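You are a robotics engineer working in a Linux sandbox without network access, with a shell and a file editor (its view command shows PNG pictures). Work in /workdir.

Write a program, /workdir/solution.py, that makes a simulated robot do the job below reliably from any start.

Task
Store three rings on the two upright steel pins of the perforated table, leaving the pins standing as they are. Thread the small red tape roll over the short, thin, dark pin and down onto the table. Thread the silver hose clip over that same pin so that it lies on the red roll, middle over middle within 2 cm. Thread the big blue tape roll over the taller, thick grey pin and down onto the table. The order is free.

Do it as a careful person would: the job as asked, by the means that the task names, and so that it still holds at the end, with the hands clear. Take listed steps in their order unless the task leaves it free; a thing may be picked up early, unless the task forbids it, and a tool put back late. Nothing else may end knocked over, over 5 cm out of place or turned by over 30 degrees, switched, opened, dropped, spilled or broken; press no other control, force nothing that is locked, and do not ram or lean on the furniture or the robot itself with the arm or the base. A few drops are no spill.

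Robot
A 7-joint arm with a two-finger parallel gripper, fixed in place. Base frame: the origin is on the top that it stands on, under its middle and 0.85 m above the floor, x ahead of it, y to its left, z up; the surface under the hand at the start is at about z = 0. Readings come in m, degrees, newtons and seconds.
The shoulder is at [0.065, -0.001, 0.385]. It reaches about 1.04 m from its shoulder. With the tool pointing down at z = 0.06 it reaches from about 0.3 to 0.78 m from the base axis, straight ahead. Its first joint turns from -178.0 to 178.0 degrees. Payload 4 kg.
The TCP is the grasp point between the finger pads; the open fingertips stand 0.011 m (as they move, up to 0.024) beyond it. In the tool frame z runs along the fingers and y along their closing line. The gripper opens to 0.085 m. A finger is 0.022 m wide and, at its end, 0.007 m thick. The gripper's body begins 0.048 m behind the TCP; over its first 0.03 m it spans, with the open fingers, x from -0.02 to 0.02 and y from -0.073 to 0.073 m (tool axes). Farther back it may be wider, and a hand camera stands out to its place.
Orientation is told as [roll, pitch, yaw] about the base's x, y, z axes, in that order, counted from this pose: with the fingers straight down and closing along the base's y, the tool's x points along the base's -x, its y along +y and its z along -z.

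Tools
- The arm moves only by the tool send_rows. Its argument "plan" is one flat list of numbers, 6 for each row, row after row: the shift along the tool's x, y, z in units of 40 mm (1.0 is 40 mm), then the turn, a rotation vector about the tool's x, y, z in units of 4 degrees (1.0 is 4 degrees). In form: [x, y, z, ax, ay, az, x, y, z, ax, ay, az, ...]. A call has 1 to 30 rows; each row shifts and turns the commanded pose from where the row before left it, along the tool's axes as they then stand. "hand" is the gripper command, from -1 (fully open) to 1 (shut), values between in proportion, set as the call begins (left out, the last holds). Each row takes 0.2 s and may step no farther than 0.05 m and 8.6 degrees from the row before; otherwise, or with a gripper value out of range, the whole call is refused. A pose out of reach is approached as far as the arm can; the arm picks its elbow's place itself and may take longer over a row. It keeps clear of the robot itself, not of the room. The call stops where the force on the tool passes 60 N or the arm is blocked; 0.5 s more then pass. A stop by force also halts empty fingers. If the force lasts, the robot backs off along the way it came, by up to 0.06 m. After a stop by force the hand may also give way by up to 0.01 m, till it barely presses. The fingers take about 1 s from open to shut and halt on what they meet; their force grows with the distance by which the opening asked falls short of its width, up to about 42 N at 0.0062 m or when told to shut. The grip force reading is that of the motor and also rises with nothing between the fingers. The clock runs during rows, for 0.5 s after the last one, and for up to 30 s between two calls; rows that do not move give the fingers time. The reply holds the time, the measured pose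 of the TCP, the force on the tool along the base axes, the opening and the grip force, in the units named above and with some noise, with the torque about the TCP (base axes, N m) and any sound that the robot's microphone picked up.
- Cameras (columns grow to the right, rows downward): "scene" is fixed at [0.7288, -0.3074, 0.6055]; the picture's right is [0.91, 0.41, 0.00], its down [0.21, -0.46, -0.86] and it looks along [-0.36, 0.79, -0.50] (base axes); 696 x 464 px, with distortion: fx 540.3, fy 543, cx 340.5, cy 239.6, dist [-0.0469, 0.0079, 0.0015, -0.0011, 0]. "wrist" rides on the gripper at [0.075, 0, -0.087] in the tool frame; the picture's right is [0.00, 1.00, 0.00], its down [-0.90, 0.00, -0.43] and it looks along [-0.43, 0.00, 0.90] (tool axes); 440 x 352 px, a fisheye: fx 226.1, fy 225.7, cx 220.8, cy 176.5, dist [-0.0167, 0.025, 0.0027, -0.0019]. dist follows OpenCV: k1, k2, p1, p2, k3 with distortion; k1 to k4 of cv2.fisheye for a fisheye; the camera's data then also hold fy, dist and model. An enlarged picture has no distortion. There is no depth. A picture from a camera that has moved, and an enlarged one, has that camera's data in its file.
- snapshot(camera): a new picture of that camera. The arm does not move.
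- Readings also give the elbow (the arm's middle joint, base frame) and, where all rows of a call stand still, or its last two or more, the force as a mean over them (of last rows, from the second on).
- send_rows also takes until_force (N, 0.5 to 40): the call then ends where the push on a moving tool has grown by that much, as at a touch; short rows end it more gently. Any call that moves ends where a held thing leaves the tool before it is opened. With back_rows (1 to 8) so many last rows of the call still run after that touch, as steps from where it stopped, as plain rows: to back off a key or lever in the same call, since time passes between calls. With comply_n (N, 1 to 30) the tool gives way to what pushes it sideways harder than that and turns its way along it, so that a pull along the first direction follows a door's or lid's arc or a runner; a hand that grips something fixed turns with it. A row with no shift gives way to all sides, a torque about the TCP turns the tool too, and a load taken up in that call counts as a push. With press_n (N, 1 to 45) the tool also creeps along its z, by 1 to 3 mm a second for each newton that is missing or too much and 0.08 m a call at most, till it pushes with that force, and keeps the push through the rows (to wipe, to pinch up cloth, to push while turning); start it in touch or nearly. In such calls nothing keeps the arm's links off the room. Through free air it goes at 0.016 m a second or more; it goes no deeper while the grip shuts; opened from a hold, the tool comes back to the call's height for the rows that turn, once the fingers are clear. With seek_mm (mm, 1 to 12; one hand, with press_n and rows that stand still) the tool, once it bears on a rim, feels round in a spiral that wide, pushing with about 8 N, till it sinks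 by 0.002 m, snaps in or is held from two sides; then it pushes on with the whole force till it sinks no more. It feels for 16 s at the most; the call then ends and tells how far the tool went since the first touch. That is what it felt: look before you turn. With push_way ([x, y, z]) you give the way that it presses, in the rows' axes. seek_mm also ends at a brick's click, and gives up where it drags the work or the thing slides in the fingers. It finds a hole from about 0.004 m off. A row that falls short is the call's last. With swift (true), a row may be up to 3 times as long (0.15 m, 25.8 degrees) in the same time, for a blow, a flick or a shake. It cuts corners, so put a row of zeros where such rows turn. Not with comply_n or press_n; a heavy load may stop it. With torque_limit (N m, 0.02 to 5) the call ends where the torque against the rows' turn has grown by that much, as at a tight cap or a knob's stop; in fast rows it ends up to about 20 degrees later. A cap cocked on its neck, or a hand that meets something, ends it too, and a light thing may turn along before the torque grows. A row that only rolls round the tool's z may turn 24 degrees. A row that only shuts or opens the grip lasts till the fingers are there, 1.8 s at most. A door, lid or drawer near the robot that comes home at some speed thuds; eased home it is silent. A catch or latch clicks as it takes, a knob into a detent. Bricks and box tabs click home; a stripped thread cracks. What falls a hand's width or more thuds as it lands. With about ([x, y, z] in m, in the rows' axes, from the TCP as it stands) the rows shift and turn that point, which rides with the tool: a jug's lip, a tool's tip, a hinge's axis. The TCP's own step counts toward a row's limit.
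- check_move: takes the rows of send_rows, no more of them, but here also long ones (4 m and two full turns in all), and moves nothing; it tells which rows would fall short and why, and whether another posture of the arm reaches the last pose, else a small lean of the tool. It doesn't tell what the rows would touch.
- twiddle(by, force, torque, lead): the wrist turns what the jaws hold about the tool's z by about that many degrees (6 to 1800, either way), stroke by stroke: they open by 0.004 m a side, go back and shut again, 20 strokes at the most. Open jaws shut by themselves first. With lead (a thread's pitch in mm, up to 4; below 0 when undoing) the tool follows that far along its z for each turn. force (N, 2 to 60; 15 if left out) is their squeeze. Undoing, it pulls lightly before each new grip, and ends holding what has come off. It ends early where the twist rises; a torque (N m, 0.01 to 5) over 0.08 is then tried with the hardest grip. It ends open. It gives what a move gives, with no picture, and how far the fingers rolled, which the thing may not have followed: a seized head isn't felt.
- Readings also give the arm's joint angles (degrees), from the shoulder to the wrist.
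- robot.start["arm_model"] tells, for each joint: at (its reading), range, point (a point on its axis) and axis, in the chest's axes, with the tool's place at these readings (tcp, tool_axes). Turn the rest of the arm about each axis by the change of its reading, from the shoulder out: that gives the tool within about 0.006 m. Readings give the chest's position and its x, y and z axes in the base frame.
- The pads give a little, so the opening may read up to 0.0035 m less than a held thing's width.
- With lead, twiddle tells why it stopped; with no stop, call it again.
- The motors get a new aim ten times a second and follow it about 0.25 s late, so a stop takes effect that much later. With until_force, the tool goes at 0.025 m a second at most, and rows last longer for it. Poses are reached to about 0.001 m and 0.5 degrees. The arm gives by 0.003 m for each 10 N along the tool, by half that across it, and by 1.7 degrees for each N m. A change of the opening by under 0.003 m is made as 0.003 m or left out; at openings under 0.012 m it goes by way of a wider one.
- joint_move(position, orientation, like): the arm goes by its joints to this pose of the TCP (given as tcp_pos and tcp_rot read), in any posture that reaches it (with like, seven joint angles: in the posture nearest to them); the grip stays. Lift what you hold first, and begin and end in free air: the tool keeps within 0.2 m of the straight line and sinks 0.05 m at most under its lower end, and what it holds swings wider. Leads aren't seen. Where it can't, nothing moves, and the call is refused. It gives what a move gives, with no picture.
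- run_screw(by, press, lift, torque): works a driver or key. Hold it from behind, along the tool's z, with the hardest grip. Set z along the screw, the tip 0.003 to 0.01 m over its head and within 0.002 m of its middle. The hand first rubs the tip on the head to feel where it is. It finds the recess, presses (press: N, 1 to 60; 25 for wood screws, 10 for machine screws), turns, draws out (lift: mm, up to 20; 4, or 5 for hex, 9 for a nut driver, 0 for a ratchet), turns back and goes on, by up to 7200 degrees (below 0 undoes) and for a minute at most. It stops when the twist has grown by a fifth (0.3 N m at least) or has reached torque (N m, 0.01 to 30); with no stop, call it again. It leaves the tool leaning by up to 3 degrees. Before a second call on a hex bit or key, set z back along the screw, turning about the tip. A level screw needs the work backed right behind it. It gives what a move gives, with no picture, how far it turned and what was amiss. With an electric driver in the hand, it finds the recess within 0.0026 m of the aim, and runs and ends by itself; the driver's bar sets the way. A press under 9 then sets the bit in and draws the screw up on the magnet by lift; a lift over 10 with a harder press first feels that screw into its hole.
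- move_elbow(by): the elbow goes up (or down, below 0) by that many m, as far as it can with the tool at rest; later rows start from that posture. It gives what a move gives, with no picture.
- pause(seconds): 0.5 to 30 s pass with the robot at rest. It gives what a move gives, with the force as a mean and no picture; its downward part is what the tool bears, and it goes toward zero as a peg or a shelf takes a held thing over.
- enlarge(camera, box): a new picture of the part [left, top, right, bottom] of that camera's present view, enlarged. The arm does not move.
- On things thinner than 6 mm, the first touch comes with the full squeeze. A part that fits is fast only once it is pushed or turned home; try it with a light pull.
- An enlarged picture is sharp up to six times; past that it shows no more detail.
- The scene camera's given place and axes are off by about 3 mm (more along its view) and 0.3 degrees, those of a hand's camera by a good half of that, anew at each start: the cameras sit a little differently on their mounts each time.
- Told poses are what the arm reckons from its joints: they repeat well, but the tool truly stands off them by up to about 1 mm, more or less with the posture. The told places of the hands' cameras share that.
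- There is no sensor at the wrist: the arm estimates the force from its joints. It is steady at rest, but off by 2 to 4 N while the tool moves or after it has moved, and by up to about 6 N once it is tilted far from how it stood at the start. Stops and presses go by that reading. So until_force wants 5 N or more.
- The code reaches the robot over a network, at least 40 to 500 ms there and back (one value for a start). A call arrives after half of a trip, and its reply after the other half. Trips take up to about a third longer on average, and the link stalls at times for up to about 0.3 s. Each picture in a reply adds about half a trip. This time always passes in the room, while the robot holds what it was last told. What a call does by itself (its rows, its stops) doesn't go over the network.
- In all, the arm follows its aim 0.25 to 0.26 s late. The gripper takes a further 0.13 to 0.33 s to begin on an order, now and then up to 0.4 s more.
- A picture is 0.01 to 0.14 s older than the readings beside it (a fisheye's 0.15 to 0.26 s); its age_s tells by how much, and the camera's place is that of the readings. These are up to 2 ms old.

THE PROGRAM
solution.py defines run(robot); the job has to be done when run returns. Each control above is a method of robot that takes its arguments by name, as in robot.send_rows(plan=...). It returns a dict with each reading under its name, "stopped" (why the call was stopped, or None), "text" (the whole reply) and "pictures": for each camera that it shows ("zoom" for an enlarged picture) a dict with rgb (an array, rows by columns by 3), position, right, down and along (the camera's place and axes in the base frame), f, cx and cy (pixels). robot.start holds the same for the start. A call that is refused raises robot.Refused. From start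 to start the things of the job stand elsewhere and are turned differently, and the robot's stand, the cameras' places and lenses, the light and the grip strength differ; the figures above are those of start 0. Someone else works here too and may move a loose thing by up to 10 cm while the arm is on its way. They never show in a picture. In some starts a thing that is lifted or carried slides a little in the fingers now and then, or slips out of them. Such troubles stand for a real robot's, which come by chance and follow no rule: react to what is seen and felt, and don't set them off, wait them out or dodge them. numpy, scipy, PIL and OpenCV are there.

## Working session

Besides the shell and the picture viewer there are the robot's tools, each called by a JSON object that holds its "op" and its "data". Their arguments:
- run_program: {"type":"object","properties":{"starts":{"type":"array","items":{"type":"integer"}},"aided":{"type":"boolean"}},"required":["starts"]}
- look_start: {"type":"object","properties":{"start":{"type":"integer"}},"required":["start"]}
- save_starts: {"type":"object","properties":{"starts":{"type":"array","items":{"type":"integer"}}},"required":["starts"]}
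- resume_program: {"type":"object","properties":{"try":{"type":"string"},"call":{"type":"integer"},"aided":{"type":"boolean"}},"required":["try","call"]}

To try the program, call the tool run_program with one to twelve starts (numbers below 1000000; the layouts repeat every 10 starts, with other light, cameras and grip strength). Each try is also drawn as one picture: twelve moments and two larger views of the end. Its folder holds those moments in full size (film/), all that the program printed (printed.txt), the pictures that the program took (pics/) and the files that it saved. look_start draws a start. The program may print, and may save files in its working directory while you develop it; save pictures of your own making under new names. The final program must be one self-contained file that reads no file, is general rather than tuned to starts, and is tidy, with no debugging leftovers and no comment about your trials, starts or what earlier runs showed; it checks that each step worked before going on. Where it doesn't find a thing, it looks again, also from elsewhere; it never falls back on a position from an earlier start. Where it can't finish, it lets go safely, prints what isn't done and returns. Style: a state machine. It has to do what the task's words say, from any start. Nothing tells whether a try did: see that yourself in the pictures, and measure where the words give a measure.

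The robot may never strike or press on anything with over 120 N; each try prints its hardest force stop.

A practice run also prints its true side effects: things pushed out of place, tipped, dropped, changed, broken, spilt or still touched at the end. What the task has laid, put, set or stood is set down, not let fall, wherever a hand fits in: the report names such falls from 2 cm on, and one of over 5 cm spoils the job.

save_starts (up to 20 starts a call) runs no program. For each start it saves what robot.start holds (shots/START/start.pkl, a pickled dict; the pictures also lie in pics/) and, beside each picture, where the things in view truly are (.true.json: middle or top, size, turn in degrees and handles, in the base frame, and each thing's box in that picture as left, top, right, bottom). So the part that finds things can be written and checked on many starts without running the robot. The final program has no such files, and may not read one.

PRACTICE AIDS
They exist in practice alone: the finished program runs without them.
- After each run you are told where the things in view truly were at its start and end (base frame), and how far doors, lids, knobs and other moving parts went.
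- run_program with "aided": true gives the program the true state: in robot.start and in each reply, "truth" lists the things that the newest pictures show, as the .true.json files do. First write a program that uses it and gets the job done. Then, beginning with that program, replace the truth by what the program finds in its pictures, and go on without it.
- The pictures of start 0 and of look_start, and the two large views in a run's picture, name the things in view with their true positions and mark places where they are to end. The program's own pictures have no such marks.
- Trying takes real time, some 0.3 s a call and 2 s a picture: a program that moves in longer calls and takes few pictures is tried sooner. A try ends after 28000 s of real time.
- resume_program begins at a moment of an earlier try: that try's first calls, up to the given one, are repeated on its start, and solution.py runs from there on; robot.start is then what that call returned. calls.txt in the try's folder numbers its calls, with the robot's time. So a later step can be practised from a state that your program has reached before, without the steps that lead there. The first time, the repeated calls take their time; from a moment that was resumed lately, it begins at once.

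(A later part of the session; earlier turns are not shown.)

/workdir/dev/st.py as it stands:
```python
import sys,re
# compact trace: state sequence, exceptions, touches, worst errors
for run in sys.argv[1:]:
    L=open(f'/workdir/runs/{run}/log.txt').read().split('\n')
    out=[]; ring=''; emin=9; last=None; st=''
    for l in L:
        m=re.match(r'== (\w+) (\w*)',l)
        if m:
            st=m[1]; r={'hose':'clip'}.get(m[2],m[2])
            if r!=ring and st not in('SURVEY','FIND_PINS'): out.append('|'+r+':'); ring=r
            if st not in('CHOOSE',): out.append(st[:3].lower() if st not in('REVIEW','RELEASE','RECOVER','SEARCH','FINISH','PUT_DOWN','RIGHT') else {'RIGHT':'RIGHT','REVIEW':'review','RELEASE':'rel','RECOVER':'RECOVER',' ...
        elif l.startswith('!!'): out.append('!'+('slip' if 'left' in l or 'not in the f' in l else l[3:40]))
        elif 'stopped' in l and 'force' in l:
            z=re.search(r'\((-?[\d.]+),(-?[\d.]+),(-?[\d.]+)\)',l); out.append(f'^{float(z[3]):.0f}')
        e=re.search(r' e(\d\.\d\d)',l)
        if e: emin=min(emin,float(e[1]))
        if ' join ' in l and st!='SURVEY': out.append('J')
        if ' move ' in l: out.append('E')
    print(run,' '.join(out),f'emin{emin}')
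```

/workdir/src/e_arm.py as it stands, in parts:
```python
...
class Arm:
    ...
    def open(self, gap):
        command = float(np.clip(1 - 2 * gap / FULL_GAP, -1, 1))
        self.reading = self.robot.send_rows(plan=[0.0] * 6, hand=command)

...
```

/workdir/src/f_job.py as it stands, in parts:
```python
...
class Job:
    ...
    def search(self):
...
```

{"op": "run_program", "data": {"starts": [87,96,99,94,88,90], "aided": true}}

```text
start 87: the program ran to its end; ended at 581 s after 290 calls; force stops 0; side effects: none; picture: runs/030_start87/film.png
truly, at the start (base frame, m): insulating tape middle [0.627, 0.114, 0.01], turned 112.0 degrees; short stop pin middle [0.5, 0.4, 0.005], turned 90.0 degrees; hose clip middle [0.489, 0.608, 0.006], turned -45.0 degrees; masking tape middle [0.638, 0.427, 0.013], turned -160.0 degrees; long stop pin middle [0.35, 0.55, 0.023], turned 90.0 degrees; grey metal block middle [0.315, 0.166, 0.144], turned 90.0 degrees; steel base plate middle [0.284, 0.169, 0.01], turned 90.0 degrees
truly, at the end (base frame, m): insulating tape middle [0.501, 0.4, 0.01], turned 164.0 degrees; short stop pin middle [0.5, 0.4, 0.005], turned 90.0 degrees; hose clip middle [0.506, 0.397, 0.025], turned 54.0 degrees; masking tape middle [0.361, 0.542, 0.013], turned -132.0 degrees; long stop pin middle [0.35, 0.55, 0.023], turned 90.0 degrees; fibre dust cap middle [0.309, 0.676, 0.04], turned -59.0 degrees; touch sensor switch middle [0.196, 0.614, 0.072], slid to 0.0 (shut 0.0, open 0.012); laser cladding head middle [0.214, 0.617, 0.042], turned -59.0 degrees; worn copper nozzle middle [0.091, 0.543, 0.04], turned -59.0 degrees; grey metal block middle [0.315, 0.166, 0.144], turned 90.0 degrees; steel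 base plate middle [0.284, 0.169, 0.01], turned 90.0 degrees
truly, parts that move: touch sensor switch slides from 0 (shut) to 12 (open) mm: 0 at the start, 0 to 0 on the way, 0 at the end
Step PUT_DOWN was cut short: stopped in row 4: the held thing left the tool; the commanded pose is now the measured one
All three rings are stored on their pins.

start 96: the program ran to its end; ended at 534 s after 299 calls; force stops 0; side effects: none; picture: runs/030_start96/film.png
truly, at the start (base frame, m): insulating tape middle [0.564, 0.199, 0.01], turned 109.0 degrees; short stop pin middle [0.5, 0.4, 0.005], turned 90.0 degrees; hose clip middle [0.572, 0.413, 0.006], turned -175.0 degrees; masking tape middle [0.513, 0.572, 0.013], turned -103.0 degrees; long stop pin middle [0.35, 0.55, 0.023], turned 90.0 degrees; grey metal block middle [0.315, 0.166, 0.144], turned 90.0 degrees; nozzle tray middle [0.59, -0.16, 0.007], turned 92.0 degrees; new copper nozzle middle [0.591, -0.205, 0.033], turned 90.0 degrees; steel base plate middle [0.284, 0.169, 0.01], turned 90.0 degrees
truly, at the end (base frame, m): insulating tape middle [0.501, 0.402, 0.01], turned 131.0 degrees; short stop pin middle [0.5, 0.4, 0.005], turned 90.0 degrees; hose clip middle [0.501, 0.397, 0.025], turned 30.0 degrees; masking tape middle [0.36, 0.541, 0.013], turned -91.0 degrees; long stop pin middle [0.35, 0.55, 0.023], turned 90.0 degrees; fibre dust cap middle [0.309, 0.676, 0.04], turned -59.0 degrees; touch sensor switch middle [0.196, 0.614, 0.072], slid to 0.0 (shut 0.0, open 0.012); laser cladding head middle [0.214, 0.617, 0.042], turned -59.0 degrees; worn copper nozzle middle [0.091, 0.543, 0.04], turned -59.0 degrees; grey metal block middle [0.315, 0.166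, 0.144], turned 90.0 degrees; steel base plate middle [0.284, 0.169, 0.01], turned 90.0 degrees; flange nut middle [0.05, 0.25, 0.052], turned 90.0 degrees
truly, parts that move: touch sensor switch slides from 0 (shut) to 12 (open) mm: 0 at the start, 0 to 0 on the way, 0 at the end
All three rings are stored on their pins.

start 99: the program ran to its end; ended at 422 s after 234 calls; force stops 0; side effects: none; picture: runs/030_start99/film.png
truly, at the start (base frame, m): insulating tape middle [0.565, 0.215, 0.01], turned -173.0 degrees; short stop pin middle [0.5, 0.4, 0.005], turned 90.0 degrees; hose clip middle [0.439, 0.663, 0.006], turned -61.0 degrees; masking tape middle [0.611, 0.471, 0.013], turned -49.0 degrees; long stop pin middle [0.35, 0.55, 0.023], turned 90.0 degrees; grey metal block middle [0.316, 0.166, 0.144], turned 90.0 degrees; steel base plate middle [0.284, 0.169, 0.01], turned 90.0 degrees
truly, at the end (base frame, m): insulating tape middle [0.502, 0.401, 0.01], turned -154.0 degrees; short stop pin middle [0.5, 0.4, 0.005], turned 90.0 degrees; hose clip middle [0.503, 0.406, 0.025], turned 153.0 degrees; masking tape middle [0.36, 0.542, 0.013], turned -26.0 degrees; long stop pin middle [0.35, 0.55, 0.023], turned 90.0 degrees; fibre dust cap middle [0.309, 0.676, 0.04], turned -59.0 degrees; touch sensor switch middle [0.196, 0.614, 0.072], slid to 0.0 (shut 0.0, open 0.012); laser cladding head middle [0.214, 0.617, 0.042], turned -59.0 degrees; worn copper nozzle middle [0.091, 0.543, 0.04], turned -59.0 degrees; grey metal block middle [0.316, 0.166, 0.144], turned 90.0 degrees; steel base plate middle [0.284, 0.169, 0.01], turned 90.0 degrees; flange nut middle [0.05, 0.25, 0.052], turned 90.0 degrees
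truly, parts that move: touch sensor switch slides from 0 (shut) to 12 (open) mm: 0 at the start, 0 to 0 on the way, 0 at the end
All three rings are stored on their pins.

start 94: the program ran to its end; ended at 831 s after 423 calls; force stops 0; side effects: none; picture: runs/030_start94/film.png
truly, at the start (base frame, m): insulating tape middle [0.558, 0.159, 0.01], turned 93.0 degrees; short stop pin middle [0.5, 0.4, 0.005], turned 90.0 degrees; hose clip middle [0.539, 0.663, 0.006], turned -37.0 degrees; masking tape middle [0.664, 0.422, 0.013], turned -48.0 degrees; long stop pin middle [0.35, 0.55, 0.023], turned 90.0 degrees; grey metal block middle [0.316, 0.166, 0.144], turned 90.0 degrees; touch sensor switch middle [0.196, 0.614, 0.072], slid to 0.0 (shut 0.0, open 0.012); steel base plate middle [0.284, 0.169, 0.01], turned 90.0 degrees; flange nut middle [0.05, 0.25, 0.052], turned 90.0 degrees; worn copper nozzle middle [0.091, 0.543, 0.04], turned -59.0 degrees; laser cladding head middle [0.214, 0.617, 0.042], turned -59.0 degrees; strap clamp middle [0.041, 0.248, 0.014], turned 102.0 degrees; fibre dust cap middle [0.309, 0.676, 0.04], turned -59.0 degrees
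truly, at the end (base frame, m): insulating tape middle [0.5, 0.4, 0.01], turned 117.0 degrees; short stop pin middle [0.5, 0.4, 0.005], turned 90.0 degrees; hose clip middle [0.503, 0.396, 0.025], turned 44.0 degrees; masking tape middle [0.359, 0.543, 0.013], turned -18.0 degrees; long stop pin middle [0.35, 0.55, 0.023], turned 90.0 degrees; fibre dust cap middle [0.309, 0.676, 0.04], turned -59.0 degrees; touch sensor switch middle [0.196, 0.614, 0.072], slid to 0.0 (shut 0.0, open 0.012); laser cladding head middle [0.214, 0.617, 0.042], turned -59.0 degrees; worn copper nozzle middle [0.091, 0.543, 0.04], turned -59.0 degrees; grey metal block middle [0.316, 0.166, 0.144], turned 90.0 degrees; steel base plate middle [0.284, 0.169, 0.01], turned 90.0 degrees; flange nut middle [0.05, 0.25, 0.052], turned 90.0 degrees
truly, parts that move: touch sensor switch slides from 0 (shut) to 12 (open) mm: 0 at the start, 0 to 0 on the way, 0 at the end
Step PUT_DOWN was cut short: stopped in row 5: the held thing left the tool; the commanded pose is now the measured one
Step PUT_DOWN was cut short: the ring is not in the fingers
Step RIGHT was cut short: the ring is not in the fingers
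Step CARRY was cut short: stopped in row 7: the held thing left the tool; the commanded pose is now the measured one
All three rings are stored on their pins.

start 88: the program ran to its end; ended at 475 s after 278 calls; force stops 0; side effects: none; picture: runs/030_start88/film.png
truly, at the start (base frame, m): insulating tape middle [0.56, 0.091, 0.01], turned -87.0 degrees; short stop pin middle [0.5, 0.4, 0.005], turned 90.0 degrees; hose clip middle [0.502, 0.46, 0.006], turned 131.0 degrees; masking tape middle [0.655, 0.478, 0.013], turned -170.0 degrees; long stop pin middle [0.35, 0.55, 0.023], turned 90.0 degrees; grey metal block middle [0.315, 0.166, 0.144], turned 90.0 degrees; steel base plate middle [0.284, 0.169, 0.01], turned 90.0 degrees
truly, at the end (base frame, m): insulating tape middle [0.5, 0.399, 0.01], turned -53.0 degrees; short stop pin middle [0.501, 0.401, 0.005], turned 90.0 degrees; hose clip middle [0.504, 0.403, 0.025], turned 116.0 degrees; masking tape middle [0.361, 0.543, 0.013], turned -143.0 degrees; long stop pin middle [0.35, 0.55, 0.023], turned 90.0 degrees; fibre dust cap middle [0.309, 0.676, 0.04], turned -59.0 degrees; touch sensor switch middle [0.196, 0.614, 0.072], slid to 0.0 (shut 0.0, open 0.012); laser cladding head middle [0.214, 0.617, 0.042], turned -59.0 degrees; worn copper nozzle middle [0.091, 0.543, 0.04], turned -59.0 degrees; grey metal block middle [0.315, 0.166, 0.144], turned 90.0 degrees; steel base plate middle [0.284, 0.169, 0.01], turned 90.0 degrees; flange nut middle [0.05, 0.25, 0.052], turned 90.0 degrees
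truly, parts that move: touch sensor switch slides from 0 (shut) to 12 (open) mm: 0 at the start, 0 to 0 on the way, 0 at the end
All three rings are stored on their pins.

start 90: the program ran to its end; ended at 449 s after 221 calls; force stops 0; side effects: none; picture: runs/030_start90/film.png
truly, at the start (base frame, m): insulating tape middle [0.542, 0.24, 0.01], turned -17.0 degrees; short stop pin middle [0.5, 0.4, 0.005], turned 90.0 degrees; hose clip middle [0.616, 0.572, 0.006], turned -178.0 degrees; masking tape middle [0.635, 0.465, 0.013], turned -79.0 degrees; long stop pin middle [0.35, 0.55, 0.023], turned 90.0 degrees; grey metal block middle [0.315, 0.166, 0.144], turned 90.0 degrees; touch sensor switch middle [0.196, 0.614, 0.072], slid to 0.0 (shut 0.0, open 0.012); flange nut middle [0.05, 0.25, 0.052], turned 90.0 degrees; worn copper nozzle middle [0.091, 0.543, 0.04], turned -59.0 degrees; laser cladding head middle [0.214, 0.617, 0.042], turned -59.0 degrees; steel base plate middle [0.284, 0.169, 0.01], turned 90.0 degrees; strap clamp middle [0.041, 0.248, 0.014], turned 102.0 degrees; fibre dust cap middle [0.309, 0.676, 0.04], turned -59.0 degrees
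truly, at the end (base frame, m): insulating tape middle [0.5, 0.4, 0.01], turned -2.0 degrees; short stop pin middle [0.5, 0.4, 0.005], turned 90.0 degrees; hose clip middle [0.502, 0.405, 0.025], turned 149.0 degrees; masking tape middle [0.361, 0.542, 0.013], turned -55.0 degrees; long stop pin middle [0.35, 0.55, 0.023], turned 90.0 degrees; fibre dust cap middle [0.309, 0.676, 0.04], turned -59.0 degrees; touch sensor switch middle [0.196, 0.614, 0.072], slid to 0.0 (shut 0.0, open 0.012); laser cladding head middle [0.214, 0.617, 0.042], turned -59.0 degrees; worn copper nozzle middle [0.091, 0.543, 0.04], turned -59.0 degrees; grey metal block middle [0.315, 0.166, 0.144], turned 90.0 degrees; steel base plate middle [0.284, 0.169, 0.01], turned 90.0 degrees; flange nut middle [0.05, 0.25, 0.052], turned 90.0 degrees
truly, parts that move: touch sensor switch slides from 0 (shut) to 12 (open) mm: 0 at the start, 0 to 0 on the way, 0 at the end
All three rings are stored on their pins.
```

```bash
cd /workdir; python3 dev/st.py $(ls runs | grep ^030); cat > dev/low.py <<'E'
import re,glob,sys
rows=[]
for f in sorted(sum((glob.glob(f'/workdir/runs/{p}*/log.txt') for p in sys.argv[2:]),[])):
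    st='';prev=None
    for l in open(f):
        if l.startswith('=='): st=' '.join(l.split()[1:3])
        m=re.search(r'#(\d+) .* q(\[.*\]) e(\d\.\d\d)',l)
        if m:
            e=float(m[3])
            if e<float(sys.argv[1]): rows.append((e,f.split('/')[3],st,m[1],m[2],prev))
            prev=(m[2],e)
rows.sort()
seen=set()
for r in rows:
    if (r[1],r[2]) in seen: continue
    seen.add((r[1],r[2])); print(r)
E
python3 dev/low.py 0.47 030
```

```text
030_start87 sur fin |red: loc rea loc SEARCH rea gri car thr sea ^23 rel loc |clip: loc tur PUTDOWN E ^29 loc !FLIPPED tur E PUTDOWN !slip RECOVER loc E E E J J J J tur E PUTDOWN ^33 loc tur PUTDOWN ^28 loc rea gri car thr sea ^44 rel loc |blue: loc rea E gri car thr sea ^34 rel loc E E review E end emin0.43
030_start88 sur fin E |red: loc rea gri car car thr sea ^31 rel loc |clip: loc tur E E ^35 loc E E tur E ^35 loc E tur E ^26 loc E E tur E ^35 loc E tur E ^26 loc E E rea gri PUTDOWN ^25 loc rea gri car thr sea ^43 rel loc |blue: loc rea E gri car E thr sea ^32 rel loc J review end emin0.45
030_start90 sur fin E |red: loc rea gri car thr sea ^22 rel loc |clip: loc tur E PUTDOWN E E ^28 loc !FLIPPED tur E PUTDOWN E E ^28 loc rea gri car thr sea ^44 rel loc |blue: loc rea E gri car E thr sea ^32 rel loc J review end emin0.38
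030_start94 sur fin E |red: loc rea gri car thr sea ^32 rel loc |clip: loc tur E PUTDOWN ^29 loc !FLIPPED tur E PUTDOWN !slip RECOVER loc rea gri PUTDOWN ^50 !slip RECOVER loc tur E PUTDOWN E E E E E E ^30 loc E E E E J J J J SEARCH RIGHT ^70 !slip RECOVER loc SEARCH rea gri PUTDOWN ^26 loc rea gri car !slip RECOVER loc SEARCH tur E E PUTDOWN E E E E E E ^29 loc E E E E J J J J rea gri car car thr sea ^45 rel loc |blue: loc rea E gri car E thr sea ^32 rel loc J review end emin0.35
030_start96 sur fin E |red: loc rea gri car thr sea ^22 rel loc |clip: loc tur E ^34 loc E tur E E PUTDOWN E ^39 loc SEARCH E RIGHT PUTDOWN ^36 loc !FLIPPED tur E E PUTDOWN E E ^29 loc rea E gri car thr sea ^44 rel loc |blue: loc rea E gri car thr sea ^32 rel loc E review E end emin0.36
030_start99 sur fin E |red: loc rea gri car thr sea ^23 rel loc |clip: loc tur E PUTDOWN E E E E E ^27 loc E E E E J J J J !FLIPPED tur E PUTDOWN E E ^25 loc rea gri car thr sea ^44 rel loc |blue: loc rea E gri car E thr sea ^31 rel loc E review E end emin0.36
(0.35, '030_start94', 'PUT_DOWN hose', '328', '[-19, 95, -65, 53, -153, -69, 102]', ('[-16, 86, -50, 56, -173, -67, 110]', 0.42))
(0.36, '030_start96', 'TURN_OVER hose', '121', '[8, 93, -23, 37, -35, 75, 125]', ('[7, 90, -22, 40, -35, 76, 123]', 0.39))
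(0.36, '030_start99', 'PUT_DOWN hose', '121', '[-26, 94, -64, 63, -152, -64, 101]', ('[-22, 84, -49, 66, -172, -62, 110]', 0.44))
(0.38, '030_start90', 'TURN_OVER hose', '101', '[70, 90, 17, 43, 60, 49, -119]', ('[71, 86, 17, 46, 60, 49, -118]', 0.41))
(0.41, '030_start99', 'TURN_OVER hose', '100', '[34, 87, -16, 53, -66, 47, 128]', ('[33, 83, -17, 57, -67, 46, 129]', 0.43))
(0.43, '030_start87', 'PUT_DOWN hose', '183', '[-18, 85, -24, 47, -20, 72, -56]', ('[-19, 81, -24, 49, -20, 72, -58]', 0.45))
(0.43, '030_start94', 'LOCATE hose', '331', '[-16, 85, -49, 56, -174, -67, 110]', ('[-20, 91, -66, 56, -154, -70, 99]', 0.38))
(0.43, '030_start94', 'TURN_OVER hose', '102', '[35, 84, -11, 62, 76, -33, -34]', ('[35, 80, -11, 65, 75, -33, -34]', 0.46))
(0.44, '030_start87', 'TURN_OVER hose', '141', '[-15, 82, -12, 68, -56, 61, 143]', ('[-16, 79, -13, 69, -55, 61, 141]', 0.46))
(0.44, '030_start99', 'LOCATE hose', '124', '[-22, 83, -49, 66, -174, -61, 111]', ('[-27, 90, -66, 66, -153, -65, 98]', 0.39))
(0.45, '030_start87', 'LOCATE hose', '186', '[-10, 81, -20, 36, -12, 86, -54]', ('[-19, 80, -24, 50, -21, 73, -58]', 0.46))
(0.45, '030_start88', 'GRIP blue', '245', '[16, 81, -11, 56, -65, 36, 115]', ('[16, 81, -11, 55, -64, 36, 115]', 0.45))
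(0.45, '030_start88', 'REACH blue', '243', '[16, 81, -11, 55, -64, 36, 115]', ('[16, 77, -12, 58, -62, 36, 112]', 0.48))
(0.45, '030_start90', 'PUT_DOWN hose', '105', '[71, 81, 16, 50, 61, 49, -117]', ('[71, 85, 17, 47, 59, 48, -118]', 0.42))
(0.45, '030_start96', 'PUT_DOWN hose', '191', '[7, 81, 4, 45, -30, 87, -33]', ('[8, 80, 4, 45, -30, 87, -33]', 0.46))
```

```bash
cd /workdir; grep -A16 "== TURN_OVER" runs/030_start88/log.txt | grep -v "candid\|enlarge" | cut -c1-220 | head -75; echo; grep -A16 "== TURN_OVER" runs/030_start96/log.txt | grep -v "candid\|enlarge"| cut -c1-220 | head -16
```

```text
== TURN_OVER hose clip t156.8 
  plan_grip  -> (Hold((-4.1,0.0,17.3) ax[0.87, 0.0, -0.5] gap42.0) <(504.8,445.4,22.2) h106 l60>) 0.0s
    #98 t158.6 send n1 {'hand': -0.51} (494.0,452.8,119.9) [0.1, -0.2, -133.7] F[1.2, -0.3, 0.9] gap64.0/0.1 q[43, 60, -6, 63, 6, 58, -4] e0.60  
    #99 t160.8 send n8  (496.9,450.9,107.4) [-0.2, 14.9, -118.8] F[-0.1, -0.5, 1.5] gap64.0/0.0 q[36, 54, -12, 83, 11, 29, 10] e0.63  
    #100 t162.9 send n8  (499.7,449.1,93.7) [0.0, 29.8, -103.8] F[-0.3, -2.4, 0.4] gap64.0/0.1 q[20, 58, -28, 94, 18, 9, 28] e0.61  
    #101 t166.4 move n0  (499.6,449.0,93.6) [0.0, 29.8, -103.8] F[-0.9, -1.9, 1.7] gap64.0/0.2 q[29, 55, -12, 95, -51, 13, 90] e0.63  
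    #102 t168.5 send n8  (502.1,447.1,80.4) [0.3, 44.9, -88.9] F[0.4, -1.8, 0.1] gap64.0/0.1 q[5, 70, -37, 93, -45, 12, 119] e0.54  
    #103 t170.8 move n0  (502.1,447.1,80.4) [0.3, 44.9, -88.9] F[0.3, -1.9, -0.6] gap64.0/0.1 q[20, 62, -10, 94, -83, 32, 144] e0.58  
    #104 t173.0 send n8  (504.7,445.1,67.0) [0.4, 60.3, -73.2] F[1.0, -1.2, 1.0] gap64.0/0.0 q[14, 75, -11, 77, -68, 55, 146] e0.49  
  fit hose clip -> [(498.7,455.6,10.0) tilt0 s0.92] TRUE (499.2,457.6,12.0) tilt0 yaw131.0 0.2s
    #106 t174.7 send n4  (505.4,444.8,51.4) [-0.2, 59.9, -73.7] F[0.7, -0.4, 1.1] gap64.0/0.1 q[14, 77, -11, 76, -68, 54, 146] e0.48  
    #107 t176.6 send n6 {'until_force': 8} (505.6,445.3,34.9) [-0.4, 59.7, -74.4] F[0.8, 1.0, 2.1] gap64.0/0.4 q[14, 79, -11, 75, -69, 54, 147] e0.47 stopped in row 6: the force on the tool changed  
  fit hose clip -> [(498.5,455.8,10.0) tilt0 s0.86] TRUE (499.2,457.6,12.0) tilt0 yaw131.0 0.2s
--
== TURN_OVER hose clip t192.6 
  plan_grip  -> (Hold((-4.1,0.0,17.3) ax[0.87, 0.0, -0.5] gap42.0) <(505.0,445.3,22.2) h106 l60>) 0.0s
    #118 t194.3 send n1 {'hand': -0.51} (495.8,453.8,120.9) [-0.1, -0.3, -134.1] F[-1.0, -0.5, -0.6] gap64.0/0.1 q[53, 60, 15, 62, -15, 59, 9] e0.59  
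    #119 t196.5 send n8  (498.9,452.3,107.3) [0.1, 14.6, -118.7] F[0.2, -0.7, -0.3] gap64.0/0.1 q[46, 54, 4, 83, -15, 30, 30] e0.64  
    #120 t198.7 send n8  (500.1,449.3,94.5) [-0.3, 30.0, -104.2] F[0.7, -2.6, 0.8] gap64.0/0.1 q[23, 57, -23, 94, -12, 9, 55] e0.62  
    #121 t200.9 send n8  (502.8,447.8,79.6) [0.4, 45.0, -88.7] F[-1.1, -2.0, 2.4] gap64.0/0.0 q[0, 74, -47, 93, 3, 9, 76] e0.51  
    #122 t204.9 move n0  (502.4,447.6,80.0) [0.4, 44.9, -88.7] F[-0.9, -0.5, 2.5] gap64.0/0.0 q[22, 62, -8, 94, -85, 34, 144] e0.58  
    #123 t207.1 send n8  (505.0,445.1,67.1) [-0.7, 60.1, -74.2] F[0.5, -1.7, 0.5] gap64.0/0.2 q[15, 75, -9, 77, -70, 57, 145] e0.50  
  fit hose clip -> [(498.5,455.4,10.0) tilt0 s0.91] TRUE (499.2,457.6,12.0) tilt0 yaw131.0 0.2s
    #125 t208.8 send n4  (505.9,444.3,52.3) [0.0, 59.8, -74.1] F[0.4, -1.3, 1.2] gap64.0/0.0 q[15, 76, -9, 77, -71, 55, 147] e0.48  
    #126 t210.8 send n7 {'until_force': 8} (505.7,444.3,35.4) [0.5, 60.1, -73.1] F[-0.4, -0.7, 1.8] gap64.0/0.4 q[14, 79, -9, 75, -70, 56, 148] e0.47 stopped in row 7: the force on the tool changed  
  fit hose clip -> [(498.2,456.1,10.0) tilt0 s0.87] TRUE (499.2,457.6,12.0) tilt0 yaw131.0 0.2s
    #128 t213.7 send n10 {'until_force': 12} (505.6,443.1,85.7) [0.6, 60.1, -73.0] F[2.1, -1.4, -1.1] gap64.0/0.0 q[14, 73, -10, 79, -69, 56, 145] e0.51  
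--
== TURN_OVER hose clip t225.4 
  plan_grip  -> (Hold((-4.1,0.0,17.3) ax[0.87, 0.0, -0.5] gap42.0) <(500.6,443.7,22.2) h86 l60>) 0.0s
    #136 t227.2 send n1 {'hand': -0.51} (496.1,453.9,120.4) [0.0, 0.1, -133.9] F[1.2, -0.3, 0.4] gap64.0/0.0 q[58, 61, 28, 63, -28, 61, 16] e0.58  
    #137 t229.2 send n7  (497.6,451.3,107.1) [-0.2, 15.0, -123.8] F[0.9, -0.3, 1.5] gap64.0/0.0 q[54, 54, 18, 85, -34, 32, 39] e0.63  
    #138 t231.2 send n7  (497.9,449.4,93.9) [0.4, 30.0, -113.5] F[0.2, -1.1, 1.7] gap64.0/0.1 q[29, 55, -16, 98, -37, 2, 68] e0.63  
    #139 t233.2 send n7  (500.6,446.4,80.4) [-0.5, 45.1, -104.4] F[1.0, -1.9, 1.8] gap64.0/0.0 q[2, 72, -46, 103, -15, -11, 80] e0.52  
    #140 t237.5 move n0  (499.7,446.2,80.2) [-0.6, 45.2, -104.4] F[-0.7, -1.5, 0.8] gap64.0/0.0 q[23, 60, -11, 104, 59, -27, -13] e0.59  
    #141 t239.5 send n7  (500.9,443.3,67.4) [0.5, 60.1, -93.5] F[2.5, -0.5, 0.1] gap64.0/0.0 q[14, 71, -13, 98, 74, -45, -8] e0.52  
  fit hose clip -> [(497.4,455.7,10.0) tilt0 s0.90] TRUE (499.2,457.6,12.0) tilt0 yaw131.0 0.2s
    #143 t241.5 send n4  (499.9,442.5,52.2) [0.3, 59.7, -93.3] F[1.9, -0.9, 0.0] gap64.0/0.1 q[14, 73, -13, 97, 74, -45, -7] e0.51  
    #144 t243.5 send n6 {'until_force': 8} (499.7,443.8,26.0) [-0.2, 60.2, -94.0] F[-0.5, -1.5, 1.1] gap64.0/0.1 q[14, 77, -12, 95, 73, -46, -6] e0.48 stopped in row 6: the force on the tool changed  
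  fit hose clip -> [(497.9,456.2,10.0) tilt0 s0.87] TRUE (499.2,457.6,12.0) tilt0 yaw131.0 0.2s
    #146 t246.8 send n12 {'until_force': 12} (500.7,443.7,85.5) [-0.2, 60.2, -94.0] F[0.9, -2.3, 2.0] gap64.0/0.1 q[14, 69, -13, 99, 75, -45, -10] e0.54  
--
== TURN_OVER hose clip t263.2 
  plan_grip  -> (Hold((-4.1,0.0,17.3) ax[0.87, 0.0, -0.5] gap42.0) <(504.8,444.7,22.2) h106 l60>) 0.0s
    #155 t265.0 send n1 {'hand': -0.51} (495.8,454.1,121.3) [-0.1, 0.0, -133.9] F[0.4, 1.2, 1.1] gap64.0/0.0 q[54, 60, 17, 63, -17, 59, 10] e0.59  
    #156 t267.2 send n8  (498.2,451.7,107.6) [-0.1, 14.7, -118.9] F[0.1, 0.0, 0.3] gap64.0/0.1 q[47, 53, 6, 83, -18, 30, 32] e0.64  
    #157 t269.4 send n8  (500.1,449.4,94.5) [0.0, 30.3, -104.0] F[0.1, -0.3, 1.1] gap64.0/0.2 q[23, 57, -22, 95, -14, 8, 58] e0.62  
    #158 t271.5 send n8  (502.4,447.0,80.6) [0.2, 44.5, -88.7] F[-0.2, -2.0, 2.1] gap64.0/0.0 q[1, 73, -46, 92, 0, 10, 79] e0.51  
    #159 t275.3 move n0  (502.3,447.1,80.7) [0.1, 44.5, -88.7] F[-0.5, -0.8, 2.0] gap64.0/0.1 q[20, 62, -12, 93, -81, 31, 142] e0.58  
    #160 t277.5 send n8  (504.9,444.5,66.4) [-0.3, 60.4, -74.1] F[0.9, -0.7, -0.8] gap64.0/0.1 q[13, 76, -12, 77, -67, 54, 145] e0.49  
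  fit hose clip -> [(498.3,455.7,10.0) tilt0 s0.91] TRUE (499.2,457.6,12.0) tilt0 yaw131.0 0.2s
    #162 t279.2 send n4  (505.9,444.4,52.2) [0.5, 60.0, -73.5] F[0.9, 0.4, 1.3] gap64.0/0.2 q[13, 77, -11, 76, -69, 54, 146] e0.48  
    #163 t281.0 send n6 {'until_force': 8} (505.1,445.2,35.1) [0.3, 60.1, -73.7] F[0.0, -0.9, 2.6] gap64.0/0.1 q[13, 79, -12, 75, -68, 54, 147] e0.47 stopped in row 6: the force on the tool changed  
  fit hose clip -> [(498.2,455.5,10.0) tilt0 s0.87] TRUE (499.2,457.6,12.0) tilt0 yaw131.0 0.2s
    #165 t283.9 send n10 {'until_force': 12} (505.2,444.3,84.9) [0.4, 60.0, -73.5] F[1.4, 0.3, -0.2] gap64.0/0.1 q[13, 73, -12, 79, -67, 54, 144] e0.51  
--
== TURN_OVER hose clip t295.8 
  plan_grip  -> (Hold((-4.1,0.0,17.3) ax[0.87, 0.0, -0.5] gap42.0) <(500.7,443.2,22.2) h86 l60>) 0.0s
    #173 t297.6 send n1 {'hand': -0.51} (495.6,452.7,120.2) [-0.2, 0.1, -133.7] F[1.8, 1.1, 0.2] gap64.0/0.1 q[57, 61, 24, 64, -25, 60, 15] e0.59  
    #174 t299.6 send n7  (496.9,450.9,107.5) [0.2, 15.0, -123.9] F[-0.9, -1.0, 1.4] gap64.0/0.1 q[53, 53, 15, 85, -29, 31, 34] e0.63  
    #175 t301.6 send n7  (498.3,447.6,92.9) [-0.2, 30.2, -113.9] F[0.2, -0.6, 0.9] gap64.0/0.0 q[28, 55, -18, 98, -29, 2, 60] e0.63  
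    #176 t303.6 send n7  (499.5,445.6,81.8) [-0.1, 45.1, -103.9] F[0.5, -1.2, -0.3] gap64.0/0.1 q[3, 71, -44, 103, -8, -11, 73] e0.53  
    #177 t307.6 move n0  (498.8,445.9,81.2) [-0.2, 45.1, -103.8] F[0.6, -1.4, 0.9] gap64.0/0.1 q[22, 60, -14, 104, 58, -26, -11] e0.59  
    #178 t309.6 send n7  (500.9,442.7,66.4) [0.0, 59.8, -93.9] F[-0.3, -1.8, 0.6] gap64.0/0.0 q[12, 72, -16, 98, 75, -42, -7] e0.52  
  fit hose clip -> [(497.8,455.6,10.0) tilt0 s0.90] TRUE (499.2,457.6,12.0) tilt0 yaw131.0 0.2s
    #180 t311.3 send n4  (500.7,442.5,52.8) [0.0, 59.8, -93.9] F[1.3, -1.2, 2.0] gap64.0/0.0 q[12, 73, -15, 97, 75, -43, -6] e0.51  
    #181 t313.6 send n7 {'until_force': 8} (500.3,442.8,25.9) [0.2, 60.1, -93.7] F[-0.2, -1.3, 2.6] gap64.0/0.0 q[12, 77, -15, 95, 74, -44, -4] e0.48 stopped in row 7: the force on the tool changed  
  fit hose clip -> [(497.5,456.4,10.0) tilt0 s0.86] TRUE (499.2,457.6,12.0) tilt0 yaw131.0 0.2s
    #183 t317.0 send n12 {'until_force': 12} (500.7,442.4,85.9) [0.3, 60.2, -93.7] F[0.4, -2.5, 0.7] gap64.0/0.0 q[11, 69, -16, 100, 76, -42, -8] e0.54  

== TURN_OVER hose clip t145.8 
  plan_grip  -> (Hold((-4.1,0.0,17.3) ax[0.87, 0.0, -0.5] gap42.0) <(561.3,416.1,22.2) h-21 l60>) 0.0s
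    #93 t147.3 send n1 {'hand': -0.51} (565.5,406.2,119.8) [0.1, -0.1, -141.2] F[0.3, 0.1, -0.8] gap64.3/0.0 q[36, 63, -7, 56, 7, 62, -4] e0.58  
    #94 t149.5 send n8  (565.4,408.8,107.5) [-0.1, 15.0, -156.2] F[-0.2, 1.3, -0.1] gap64.3/0.0 q[41, 55, 1, 78, 7, 32, -22] e0.62  
    #95 t151.6 send n8  (562.8,411.2,93.6) [0.2, 29.9, -171.4] F[-1.2, 2.3, -0.4] gap64.3/0.1 q[62, 57, 24, 91, 3, 12, -47] e0.61  
    #96 t153.8 send n8  (562.8,413.8,79.8) [0.2, 44.9, 173.8] F[0.0, 2.2, 0.8] gap64.3/0.0 q[84, 73, 48, 90, -9, 12, -69] e0.50  
    #97 t157.7 move n0  (562.8,413.7,79.7) [0.2, 44.9, 173.8] F[0.6, 2.4, 0.8] gap64.3/0.1 q[63, 63, 10, 89, 77, 32, -136] e0.57  
    #98 t159.9 send n8  (560.4,415.9,67.2) [-0.3, 60.3, 158.3] F[0.0, 1.2, 0.1] gap64.3/0.1 q[71, 76, 13, 73, 66, 54, -141] e0.48  
  fit hose clip -> [(572.3,407.8,10.0) tilt0 s0.90] TRUE (572.3,409.3,12.0) tilt0 yaw-175.0 0.2s
    #100 t161.6 send n4  (562.0,416.1,51.9) [0.2, 59.6, 158.8] F[-0.5, 2.0, 1.0] gap64.3/0.0 q[70, 78, 13, 72, 66, 54, -141] e0.47  
    #101 t163.5 send n6 {'until_force': 8} (562.8,415.7,33.8) [0.3, 59.6, 158.9] F[0.4, 0.9, 0.0] gap64.3/0.0 q[70, 80, 13, 70, 65, 53, -142] e0.46 stopped in row 6: the force on the tool changed  
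  fit hose clip -> [(572.2,408.0,10.0) tilt0 s0.90] TRUE (572.3,409.3,12.0) tilt0 yaw-175.0 0.2s
    #103 t166.6 send n11 {'until_force': 12} (561.1,415.4,85.0) [0.2, 59.7, 158.8] F[0.9, 1.8, 0.2] gap64.3/0.1 q[71, 74, 13, 75, 65, 54, -139] e0.50  
--
== TURN_OVER hose clip t178.4 
  plan_grip  -> (Hold((-4.1,0.0,17.3) ax[0.87, 0.0, -0.5] gap42.0) <(578.1,396.7,22.2) h119 l60>) 0.0s
```

```bash
cd /workdir; grep -A45 "== TURN_OVER" runs/030_start99/log.txt | grep -v "candid\|enlarge" | cut -c1-190 | head -50; for s in 87 88 90 94 96 99; do echo $s; grep -A1 "== TURN_OVER\|== PUT_DOWN" runs/030_start$s/log.txt | grep plan_ | sed 's/(Hold([^<]*//' ; done
```

```text
== TURN_OVER hose clip t152.7 
  plan_grip  -> (Hold((-4.1,0.0,17.3) ax[0.87, 0.0, -0.5] gap42.0) <(445.9,652.8,22.2) h110 l60>) 0.0s
    #93 t154.4 send n1 {'hand': -0.51} (390.5,568.1,99.7) [0.1, 20.0, -120.1] F[0.7, -1.0, -2.7] gap64.5/0.0 q[57, 55, -5, 84, 10, 21, -8] e0.63  
    #94 t156.7 send n8  (408.6,596.3,89.0) [0.0, 33.6, -103.5] F[0.9, -1.2, -2.3] gap64.5/0.1 q[43, 60, -19, 88, 19, 3, 9] e0.60  
    #95 t158.9 send n8  (428.2,623.8,78.0) [0.0, 46.5, -86.7] F[0.7, -0.9, -1.7] gap64.5/0.1 q[22, 77, -47, 81, 38, 6, 31] e0.48  
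    #96 t164.1 move n0  (428.0,624.0,78.0) [0.1, 46.6, -86.6] F[0.9, -1.5, -2.6] gap64.5/0.0 q[35, 68, -20, 81, -83, 18, 133] e0.54  
    #97 t166.3 send n8  (445.2,652.6,66.8) [-0.4, 59.8, -70.0] F[-0.5, -1.5, -3.0] gap64.5/0.0 q[33, 82, -16, 58, -66, 47, 127] e0.45  
  fit hose clip -> [(444.5,666.4,10.0) tilt0 s0.86] TRUE (442.2,664.8,12.0) tilt0 yaw-61.0 0.2s
    #99 t168.2 send n4  (446.4,653.4,52.9) [0.1, 60.3, -70.2] F[-0.6, -1.6, -1.2] gap64.5/0.1 q[33, 83, -17, 57, -67, 46, 129] e0.43  
    #100 t170.2 send n7 {'until_force': 8} (445.6,653.5,21.7) [-0.3, 59.9, -70.1] F[-0.1, -2.1, -1.6] gap64.5/0.2 q[34, 87, -16, 53, -66, 47, 128] e0.41  
  fit hose clip -> [(444.9,666.3,10.0) tilt0 s0.88] TRUE (442.2,664.8,12.0) tilt0 yaw-61.0 0.3s
    #102 t172.8 send n1 {'hand': 1.0} (445.6,653.4,22.0) [-0.3, 59.9, -70.0] F[-0.2, -2.2, -1.6] gap50.4/19.9 q[34, 87, -16, 53, -66, 47, 128] e0.41  
    #103 t175.1 send n8 {'until_force': 12} (445.3,653.3,57.0) [-0.3, 59.9, -70.0] F[0.0, -1.5, -3.1] gap50.4/20.0 q[33, 83, -17, 56, -65, 46, 127] e0.44  
== PUT_DOWN hose clip t175.1 Hold((-0.4,0.0,27.0) ax[-0.74, 0.0, -0.67] gap50.4)
  plan_put_down  -> <(575.4,196.3,27.8) h-67 l48> 0.0s
  route (<(445.3,653.3,87.0) h110 l60> <(462.3,411.1,87.0) h22 l6> <(575.4,196.3,87.0) h-67 l48> <(575.4,196.3,62.8) h-67 l48>) 0.1s
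    #104 t176.6 send n4  (445.8,653.2,87.0) [-0.3, 59.9, -70.0] F[-0.4, -1.9, -2.9] gap50.4/19.5 q[33, 79, -16, 59, -66, 47, 126] e0.46  
    #105 t178.8 send n8  (448.6,604.6,87.2) [-0.1, 48.9, -88.0] F[-0.5, -1.9, -3.7] gap50.4/19.6 q[30, 69, -24, 83, -85, 18, 139] e0.54  
    #106 t181.1 send n8  (452.9,556.5,87.0) [-0.4, 38.6, -105.1] F[0.9, -1.3, -1.7] gap50.4/19.5 q[39, 59, -13, 93, -120, 10, 151] e0.60  
    #107 t183.3 send n8  (454.4,508.2,87.4) [0.2, 27.7, -123.1] F[1.0, -0.9, -3.2] gap50.4/20.2 q[46, 55, -8, 95, -130, -4, 139] e0.63  
    #108 t185.5 send n8  (459.4,460.4,86.7) [-0.1, 16.6, -140.9] F[1.4, -1.0, -2.4] gap50.4/19.8 q[42, 55, -15, 90, -141, -24, 136] e0.63  
    #109 t187.8 send n8  (463.1,410.5,87.2) [-0.1, 6.0, -158.3] F[1.3, 0.2, -1.9] gap50.4/19.8 q[37, 56, -18, 85, -152, -39, 133] e0.62  
    #110 t190.0 send n8  (485.1,367.6,86.8) [0.2, -5.1, -176.0] F[1.1, -0.1, 1.2] gap50.4/19.5 q[25, 62, -28, 75, -153, -54, 126] e0.59  
    #111 t191.7 move n0  (485.3,367.6,87.1) [0.1, -5.0, -176.0] F[1.1, -0.5, 0.9] gap50.4/19.7 q[35, 58, -8, 75, -174, -51, 141] e0.61  
    #112 t194.0 send n8  (508.2,324.9,86.6) [-0.2, -15.6, 166.3] F[0.4, 0.1, 0.3] gap50.4/19.5 q[18, 64, -26, 68, -167, -62, 127] e0.57  
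    #113 t196.2 send n8  (530.1,282.0,87.2) [-0.2, -26.3, 148.9] F[0.6, -0.4, 0.5] gap50.4/19.5 q[1, 73, -45, 64, -158, -69, 113] e0.51  
    #114 t197.7 move n0  (529.9,281.8,87.4) [-0.2, -26.3, 148.5] F[0.9, 0.0, 1.0] gap50.4/19.6 q[7, 69, -29, 64, -174, -67, 123] e0.54  
    #115 t199.9 send n8  (553.8,239.3,87.5) [-0.2, -37.4, 131.0] F[0.7, -0.6, -0.7] gap50.4/19.6 q[-10, 78, -48, 63, -164, -69, 110] e0.48  
    #116 t201.2 move n0  (553.5,239.7,87.4) [0.3, -37.1, 130.7] F[0.8, -1.3, -0.2] gap50.4/20.0 q[-7, 75, -40, 63, -173, -68, 115] e0.50  
    #117 t203.4 send n8  (575.6,195.7,86.4) [-0.2, -48.3, 113.0] F[-0.1, -1.8, -1.3] gap50.4/19.6 q[-25, 85, -59, 67, -163, -63, 103] e0.43  
    #118 t204.8 move n0  (575.7,195.8,86.7) [-0.3, -48.2, 113.1] F[0.4, -1.6, -1.3] gap50.4/19.6 q[-22, 80, -48, 67, -175, -62, 111] e0.46  
    #119 t206.2 send n4  (574.6,196.4,62.3) [0.3, -47.9, 112.7] F[0.3, -0.8, -1.4] gap50.4/19.8 q[-23, 85, -52, 66, -169, -62, 108] e0.43  
    #120 t207.3 move n0  (574.9,196.3,62.7) [0.3, -47.8, 112.8] F[0.3, -0.8, -1.2] gap50.4/19.6 q[-22, 84, -49, 66, -172, -62, 110] e0.44  
    #121 t210.9 send n17 {'until_force': 6} (575.6,196.3,26.8) [-0.3, -48.2, 113.1] F[-0.4, -1.5, -1.9] gap49.5/18.1 q[-26, 94, -64, 63, -152, -64, 101] e0.36 stopped in row 15: the force on
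    #122 t212.2 send n1 {'hand': -0.42} (574.8,196.8,26.8) [-0.3, -48.2, 113.1] F[-0.1, -1.5, -1.7] gap60.3/0.1 q[-26, 94, -64, 64, -152, -64, 101] e0.36  
    #123 t214.6 send n9 {'until_force': 12} (574.8,196.9,69.6) [-0.3, -48.2, 113.1] F[0.0, -2.4, -1.9] gap60.3/0.1 q[-27, 90, -66, 66, -153, -65, 98] e0.39  
== CHOOSE hose clip t214.6 
== LOCATE hose clip t214.6 
    #124 t216.3 move n0  (575.0,196.9,69.7) [-0.3, -48.2, 113.1] F[-0.7, -2.8, -1.9] gap60.3/0.0 q[-22, 83, -49, 66, -174, -61, 111] e0.44  
    #125 t218.5 send n8  (557.8,189.6,126.0) [-0.3, -33.9, 130.6] F[0.9, -0.6, -1.1] gap60.3/0.1 q[-18, 76, -60, 67, -152, -73, 102] e0.49  
    #126 t220.3 move n0  (558.0,190.3,126.4) [-0.1, -34.0, 130.5] F[0.8, -0.4, -0.8] gap60.3/0.1 q[-11, 68, -36, 67, -175, -69, 117] e0.55  
    #127 t222.5 send n8  (540.6,183.2,181.6) [-0.1, -19.9, 148.2] F[0.7, -1.6, 0.0] gap60.3/0.0 q[-10, 61, -50, 73, -153, -73, 112] e0.59  
--
== TURN_OVER hose clip t251.0 
  plan_grip  -> (Hold((-4.1,0.0,17.3) ax[0.87, 0.0, -0.5] gap42.0) <(568.1,211.3,22.2) h-59 l60>) 0.0s
    #141 t252.8 send n1 {'hand': -0.51} (563.6,213.8,119.0) [0.0, -0.2, -157.0] F[1.7, 0.0, 0.4] gap64.5/0.2 q[16, 52, -12, 84, 13, 46, -10] e0.65  
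    #142 t255.0 send n8  (564.1,213.5,108.5) [0.3, 11.8, -173.4] F[1.9, 0.4, -0.9] gap64.5/0.1 q[24, 47, -1, 98, 12, 24, -29] e0.67  
    #143 t257.2 send n8  (565.0,212.5,98.4) [-0.3, 23.9, 170.3] F[0.7, 1.1, -1.3] gap64.5/0.1 q[45, 49, 20, 107, 6, 7, -49] e0.66  
    #144 t259.5 send n8  (567.2,212.6,88.2) [0.0, 36.0, 154.0] F[0.5, 0.6, -1.7] gap64.5/0.1 q[67, 61, 41, 106, -6, 8, -67] e0.58  
    #145 t263.3 move n0  (567.0,212.8,87.9) [0.0, 36.0, 154.0] F[0.7, 0.0, -1.1] gap64.5/0.1 q[48, 54, 11, 106, 76, 25, -140] e0.63  
87
  plan_grip  -> <(485.2,600.9,22.2) h55 l60>) 0.0s
  plan_put_down  -> <(637.5,188.8,27.8) h-70 l48> 0.0s
  plan_grip  -> <(638.9,178.4,22.2) h88 l60>) 0.0s
  plan_put_down  -> <(635.5,157.1,27.8) h-73 l48> 0.0s
  plan_grip  -> <(659.6,139.8,22.2) h64 l60>) 0.0s
  plan_put_down  -> <(660.2,106.8,27.8) h-78 l48> 0.0s
  plan_grip  -> <(659.5,88.8,22.2) h39 l60>) 0.0s
  plan_put_down  -> <(631.5,93.8,27.8) h-79 l48> 0.0s
88
  plan_grip  -> <(504.8,445.4,22.2) h106 l60>) 0.0s
  plan_grip  -> <(505.0,445.3,22.2) h106 l60>) 0.0s
  plan_grip  -> <(500.6,443.7,22.2) h86 l60>) 0.0s
  plan_grip  -> <(504.8,444.7,22.2) h106 l60>) 0.0s
  plan_grip  -> <(500.7,443.2,22.2) h86 l60>) 0.0s
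  plan_put_down  -> <(601.8,266.5,25.3) h26 l6> 0.1s
90
  plan_grip  -> <(604.3,572.3,22.2) h-4 l60>) 0.0s
  plan_put_down  -> <(549.1,220.5,27.8) h-64 l48> 0.0s
  plan_grip  -> <(539.4,232.3,22.2) h-56 l60>) 0.0s
  plan_put_down  -> <(549.1,220.5,27.8) h-64 l48> 0.0s
94
  plan_grip  -> <(540.2,654.2,22.2) h84 l60>) 0.0s
  plan_put_down  -> <(600.2,227.8,27.8) h-65 l48> 0.0s
  plan_grip  -> <(591.6,228.8,22.2) h64 l60>) 0.0s
  plan_put_down  -> <(587.7,198.3,27.8) h-67 l48> 0.0s
  plan_put_down  -> <(582.0,212.7,24.3) h23 l4> 0.1s
  plan_grip  -> <(581.7,222.2,22.2) h94 l60>) 0.0s
  plan_put_down  -> <(587.7,198.3,27.8) h-67 l48> 0.0s
  plan_put_down  -> <(604.0,218.1,24.8) h52 l9> 0.2s
  plan_grip  -> <(599.2,306.9,22.2) h91 l60>) 0.0s
  plan_put_down  -> <(600.2,227.8,27.8) h-65 l48> 0.1s
96
  plan_grip  -> <(561.3,416.1,22.2) h-21 l60>) 0.0s
  plan_grip  -> <(578.1,396.7,22.2) h119 l60>) 0.0s
  plan_put_down  -> <(566.7,213.5,27.8) h-65 l48> 0.0s
  plan_put_down  -> <(569.8,195.5,28.3) h-38 l40> 0.0s
  plan_grip  -> <(568.7,202.2,22.2) h-50 l60>) 0.0s
  plan_put_down  -> <(570.1,182.4,27.8) h-68 l48> 0.0s
99
  plan_grip  -> <(445.9,652.8,22.2) h110 l60>) 0.0s
  plan_put_down  -> <(575.4,196.3,27.8) h-67 l48> 0.0s
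  plan_grip  -> <(568.1,211.3,22.2) h-59 l60>) 0.0s
  plan_put_down  -> <(575.4,196.3,27.8) h-67 l48> 0.0s
```

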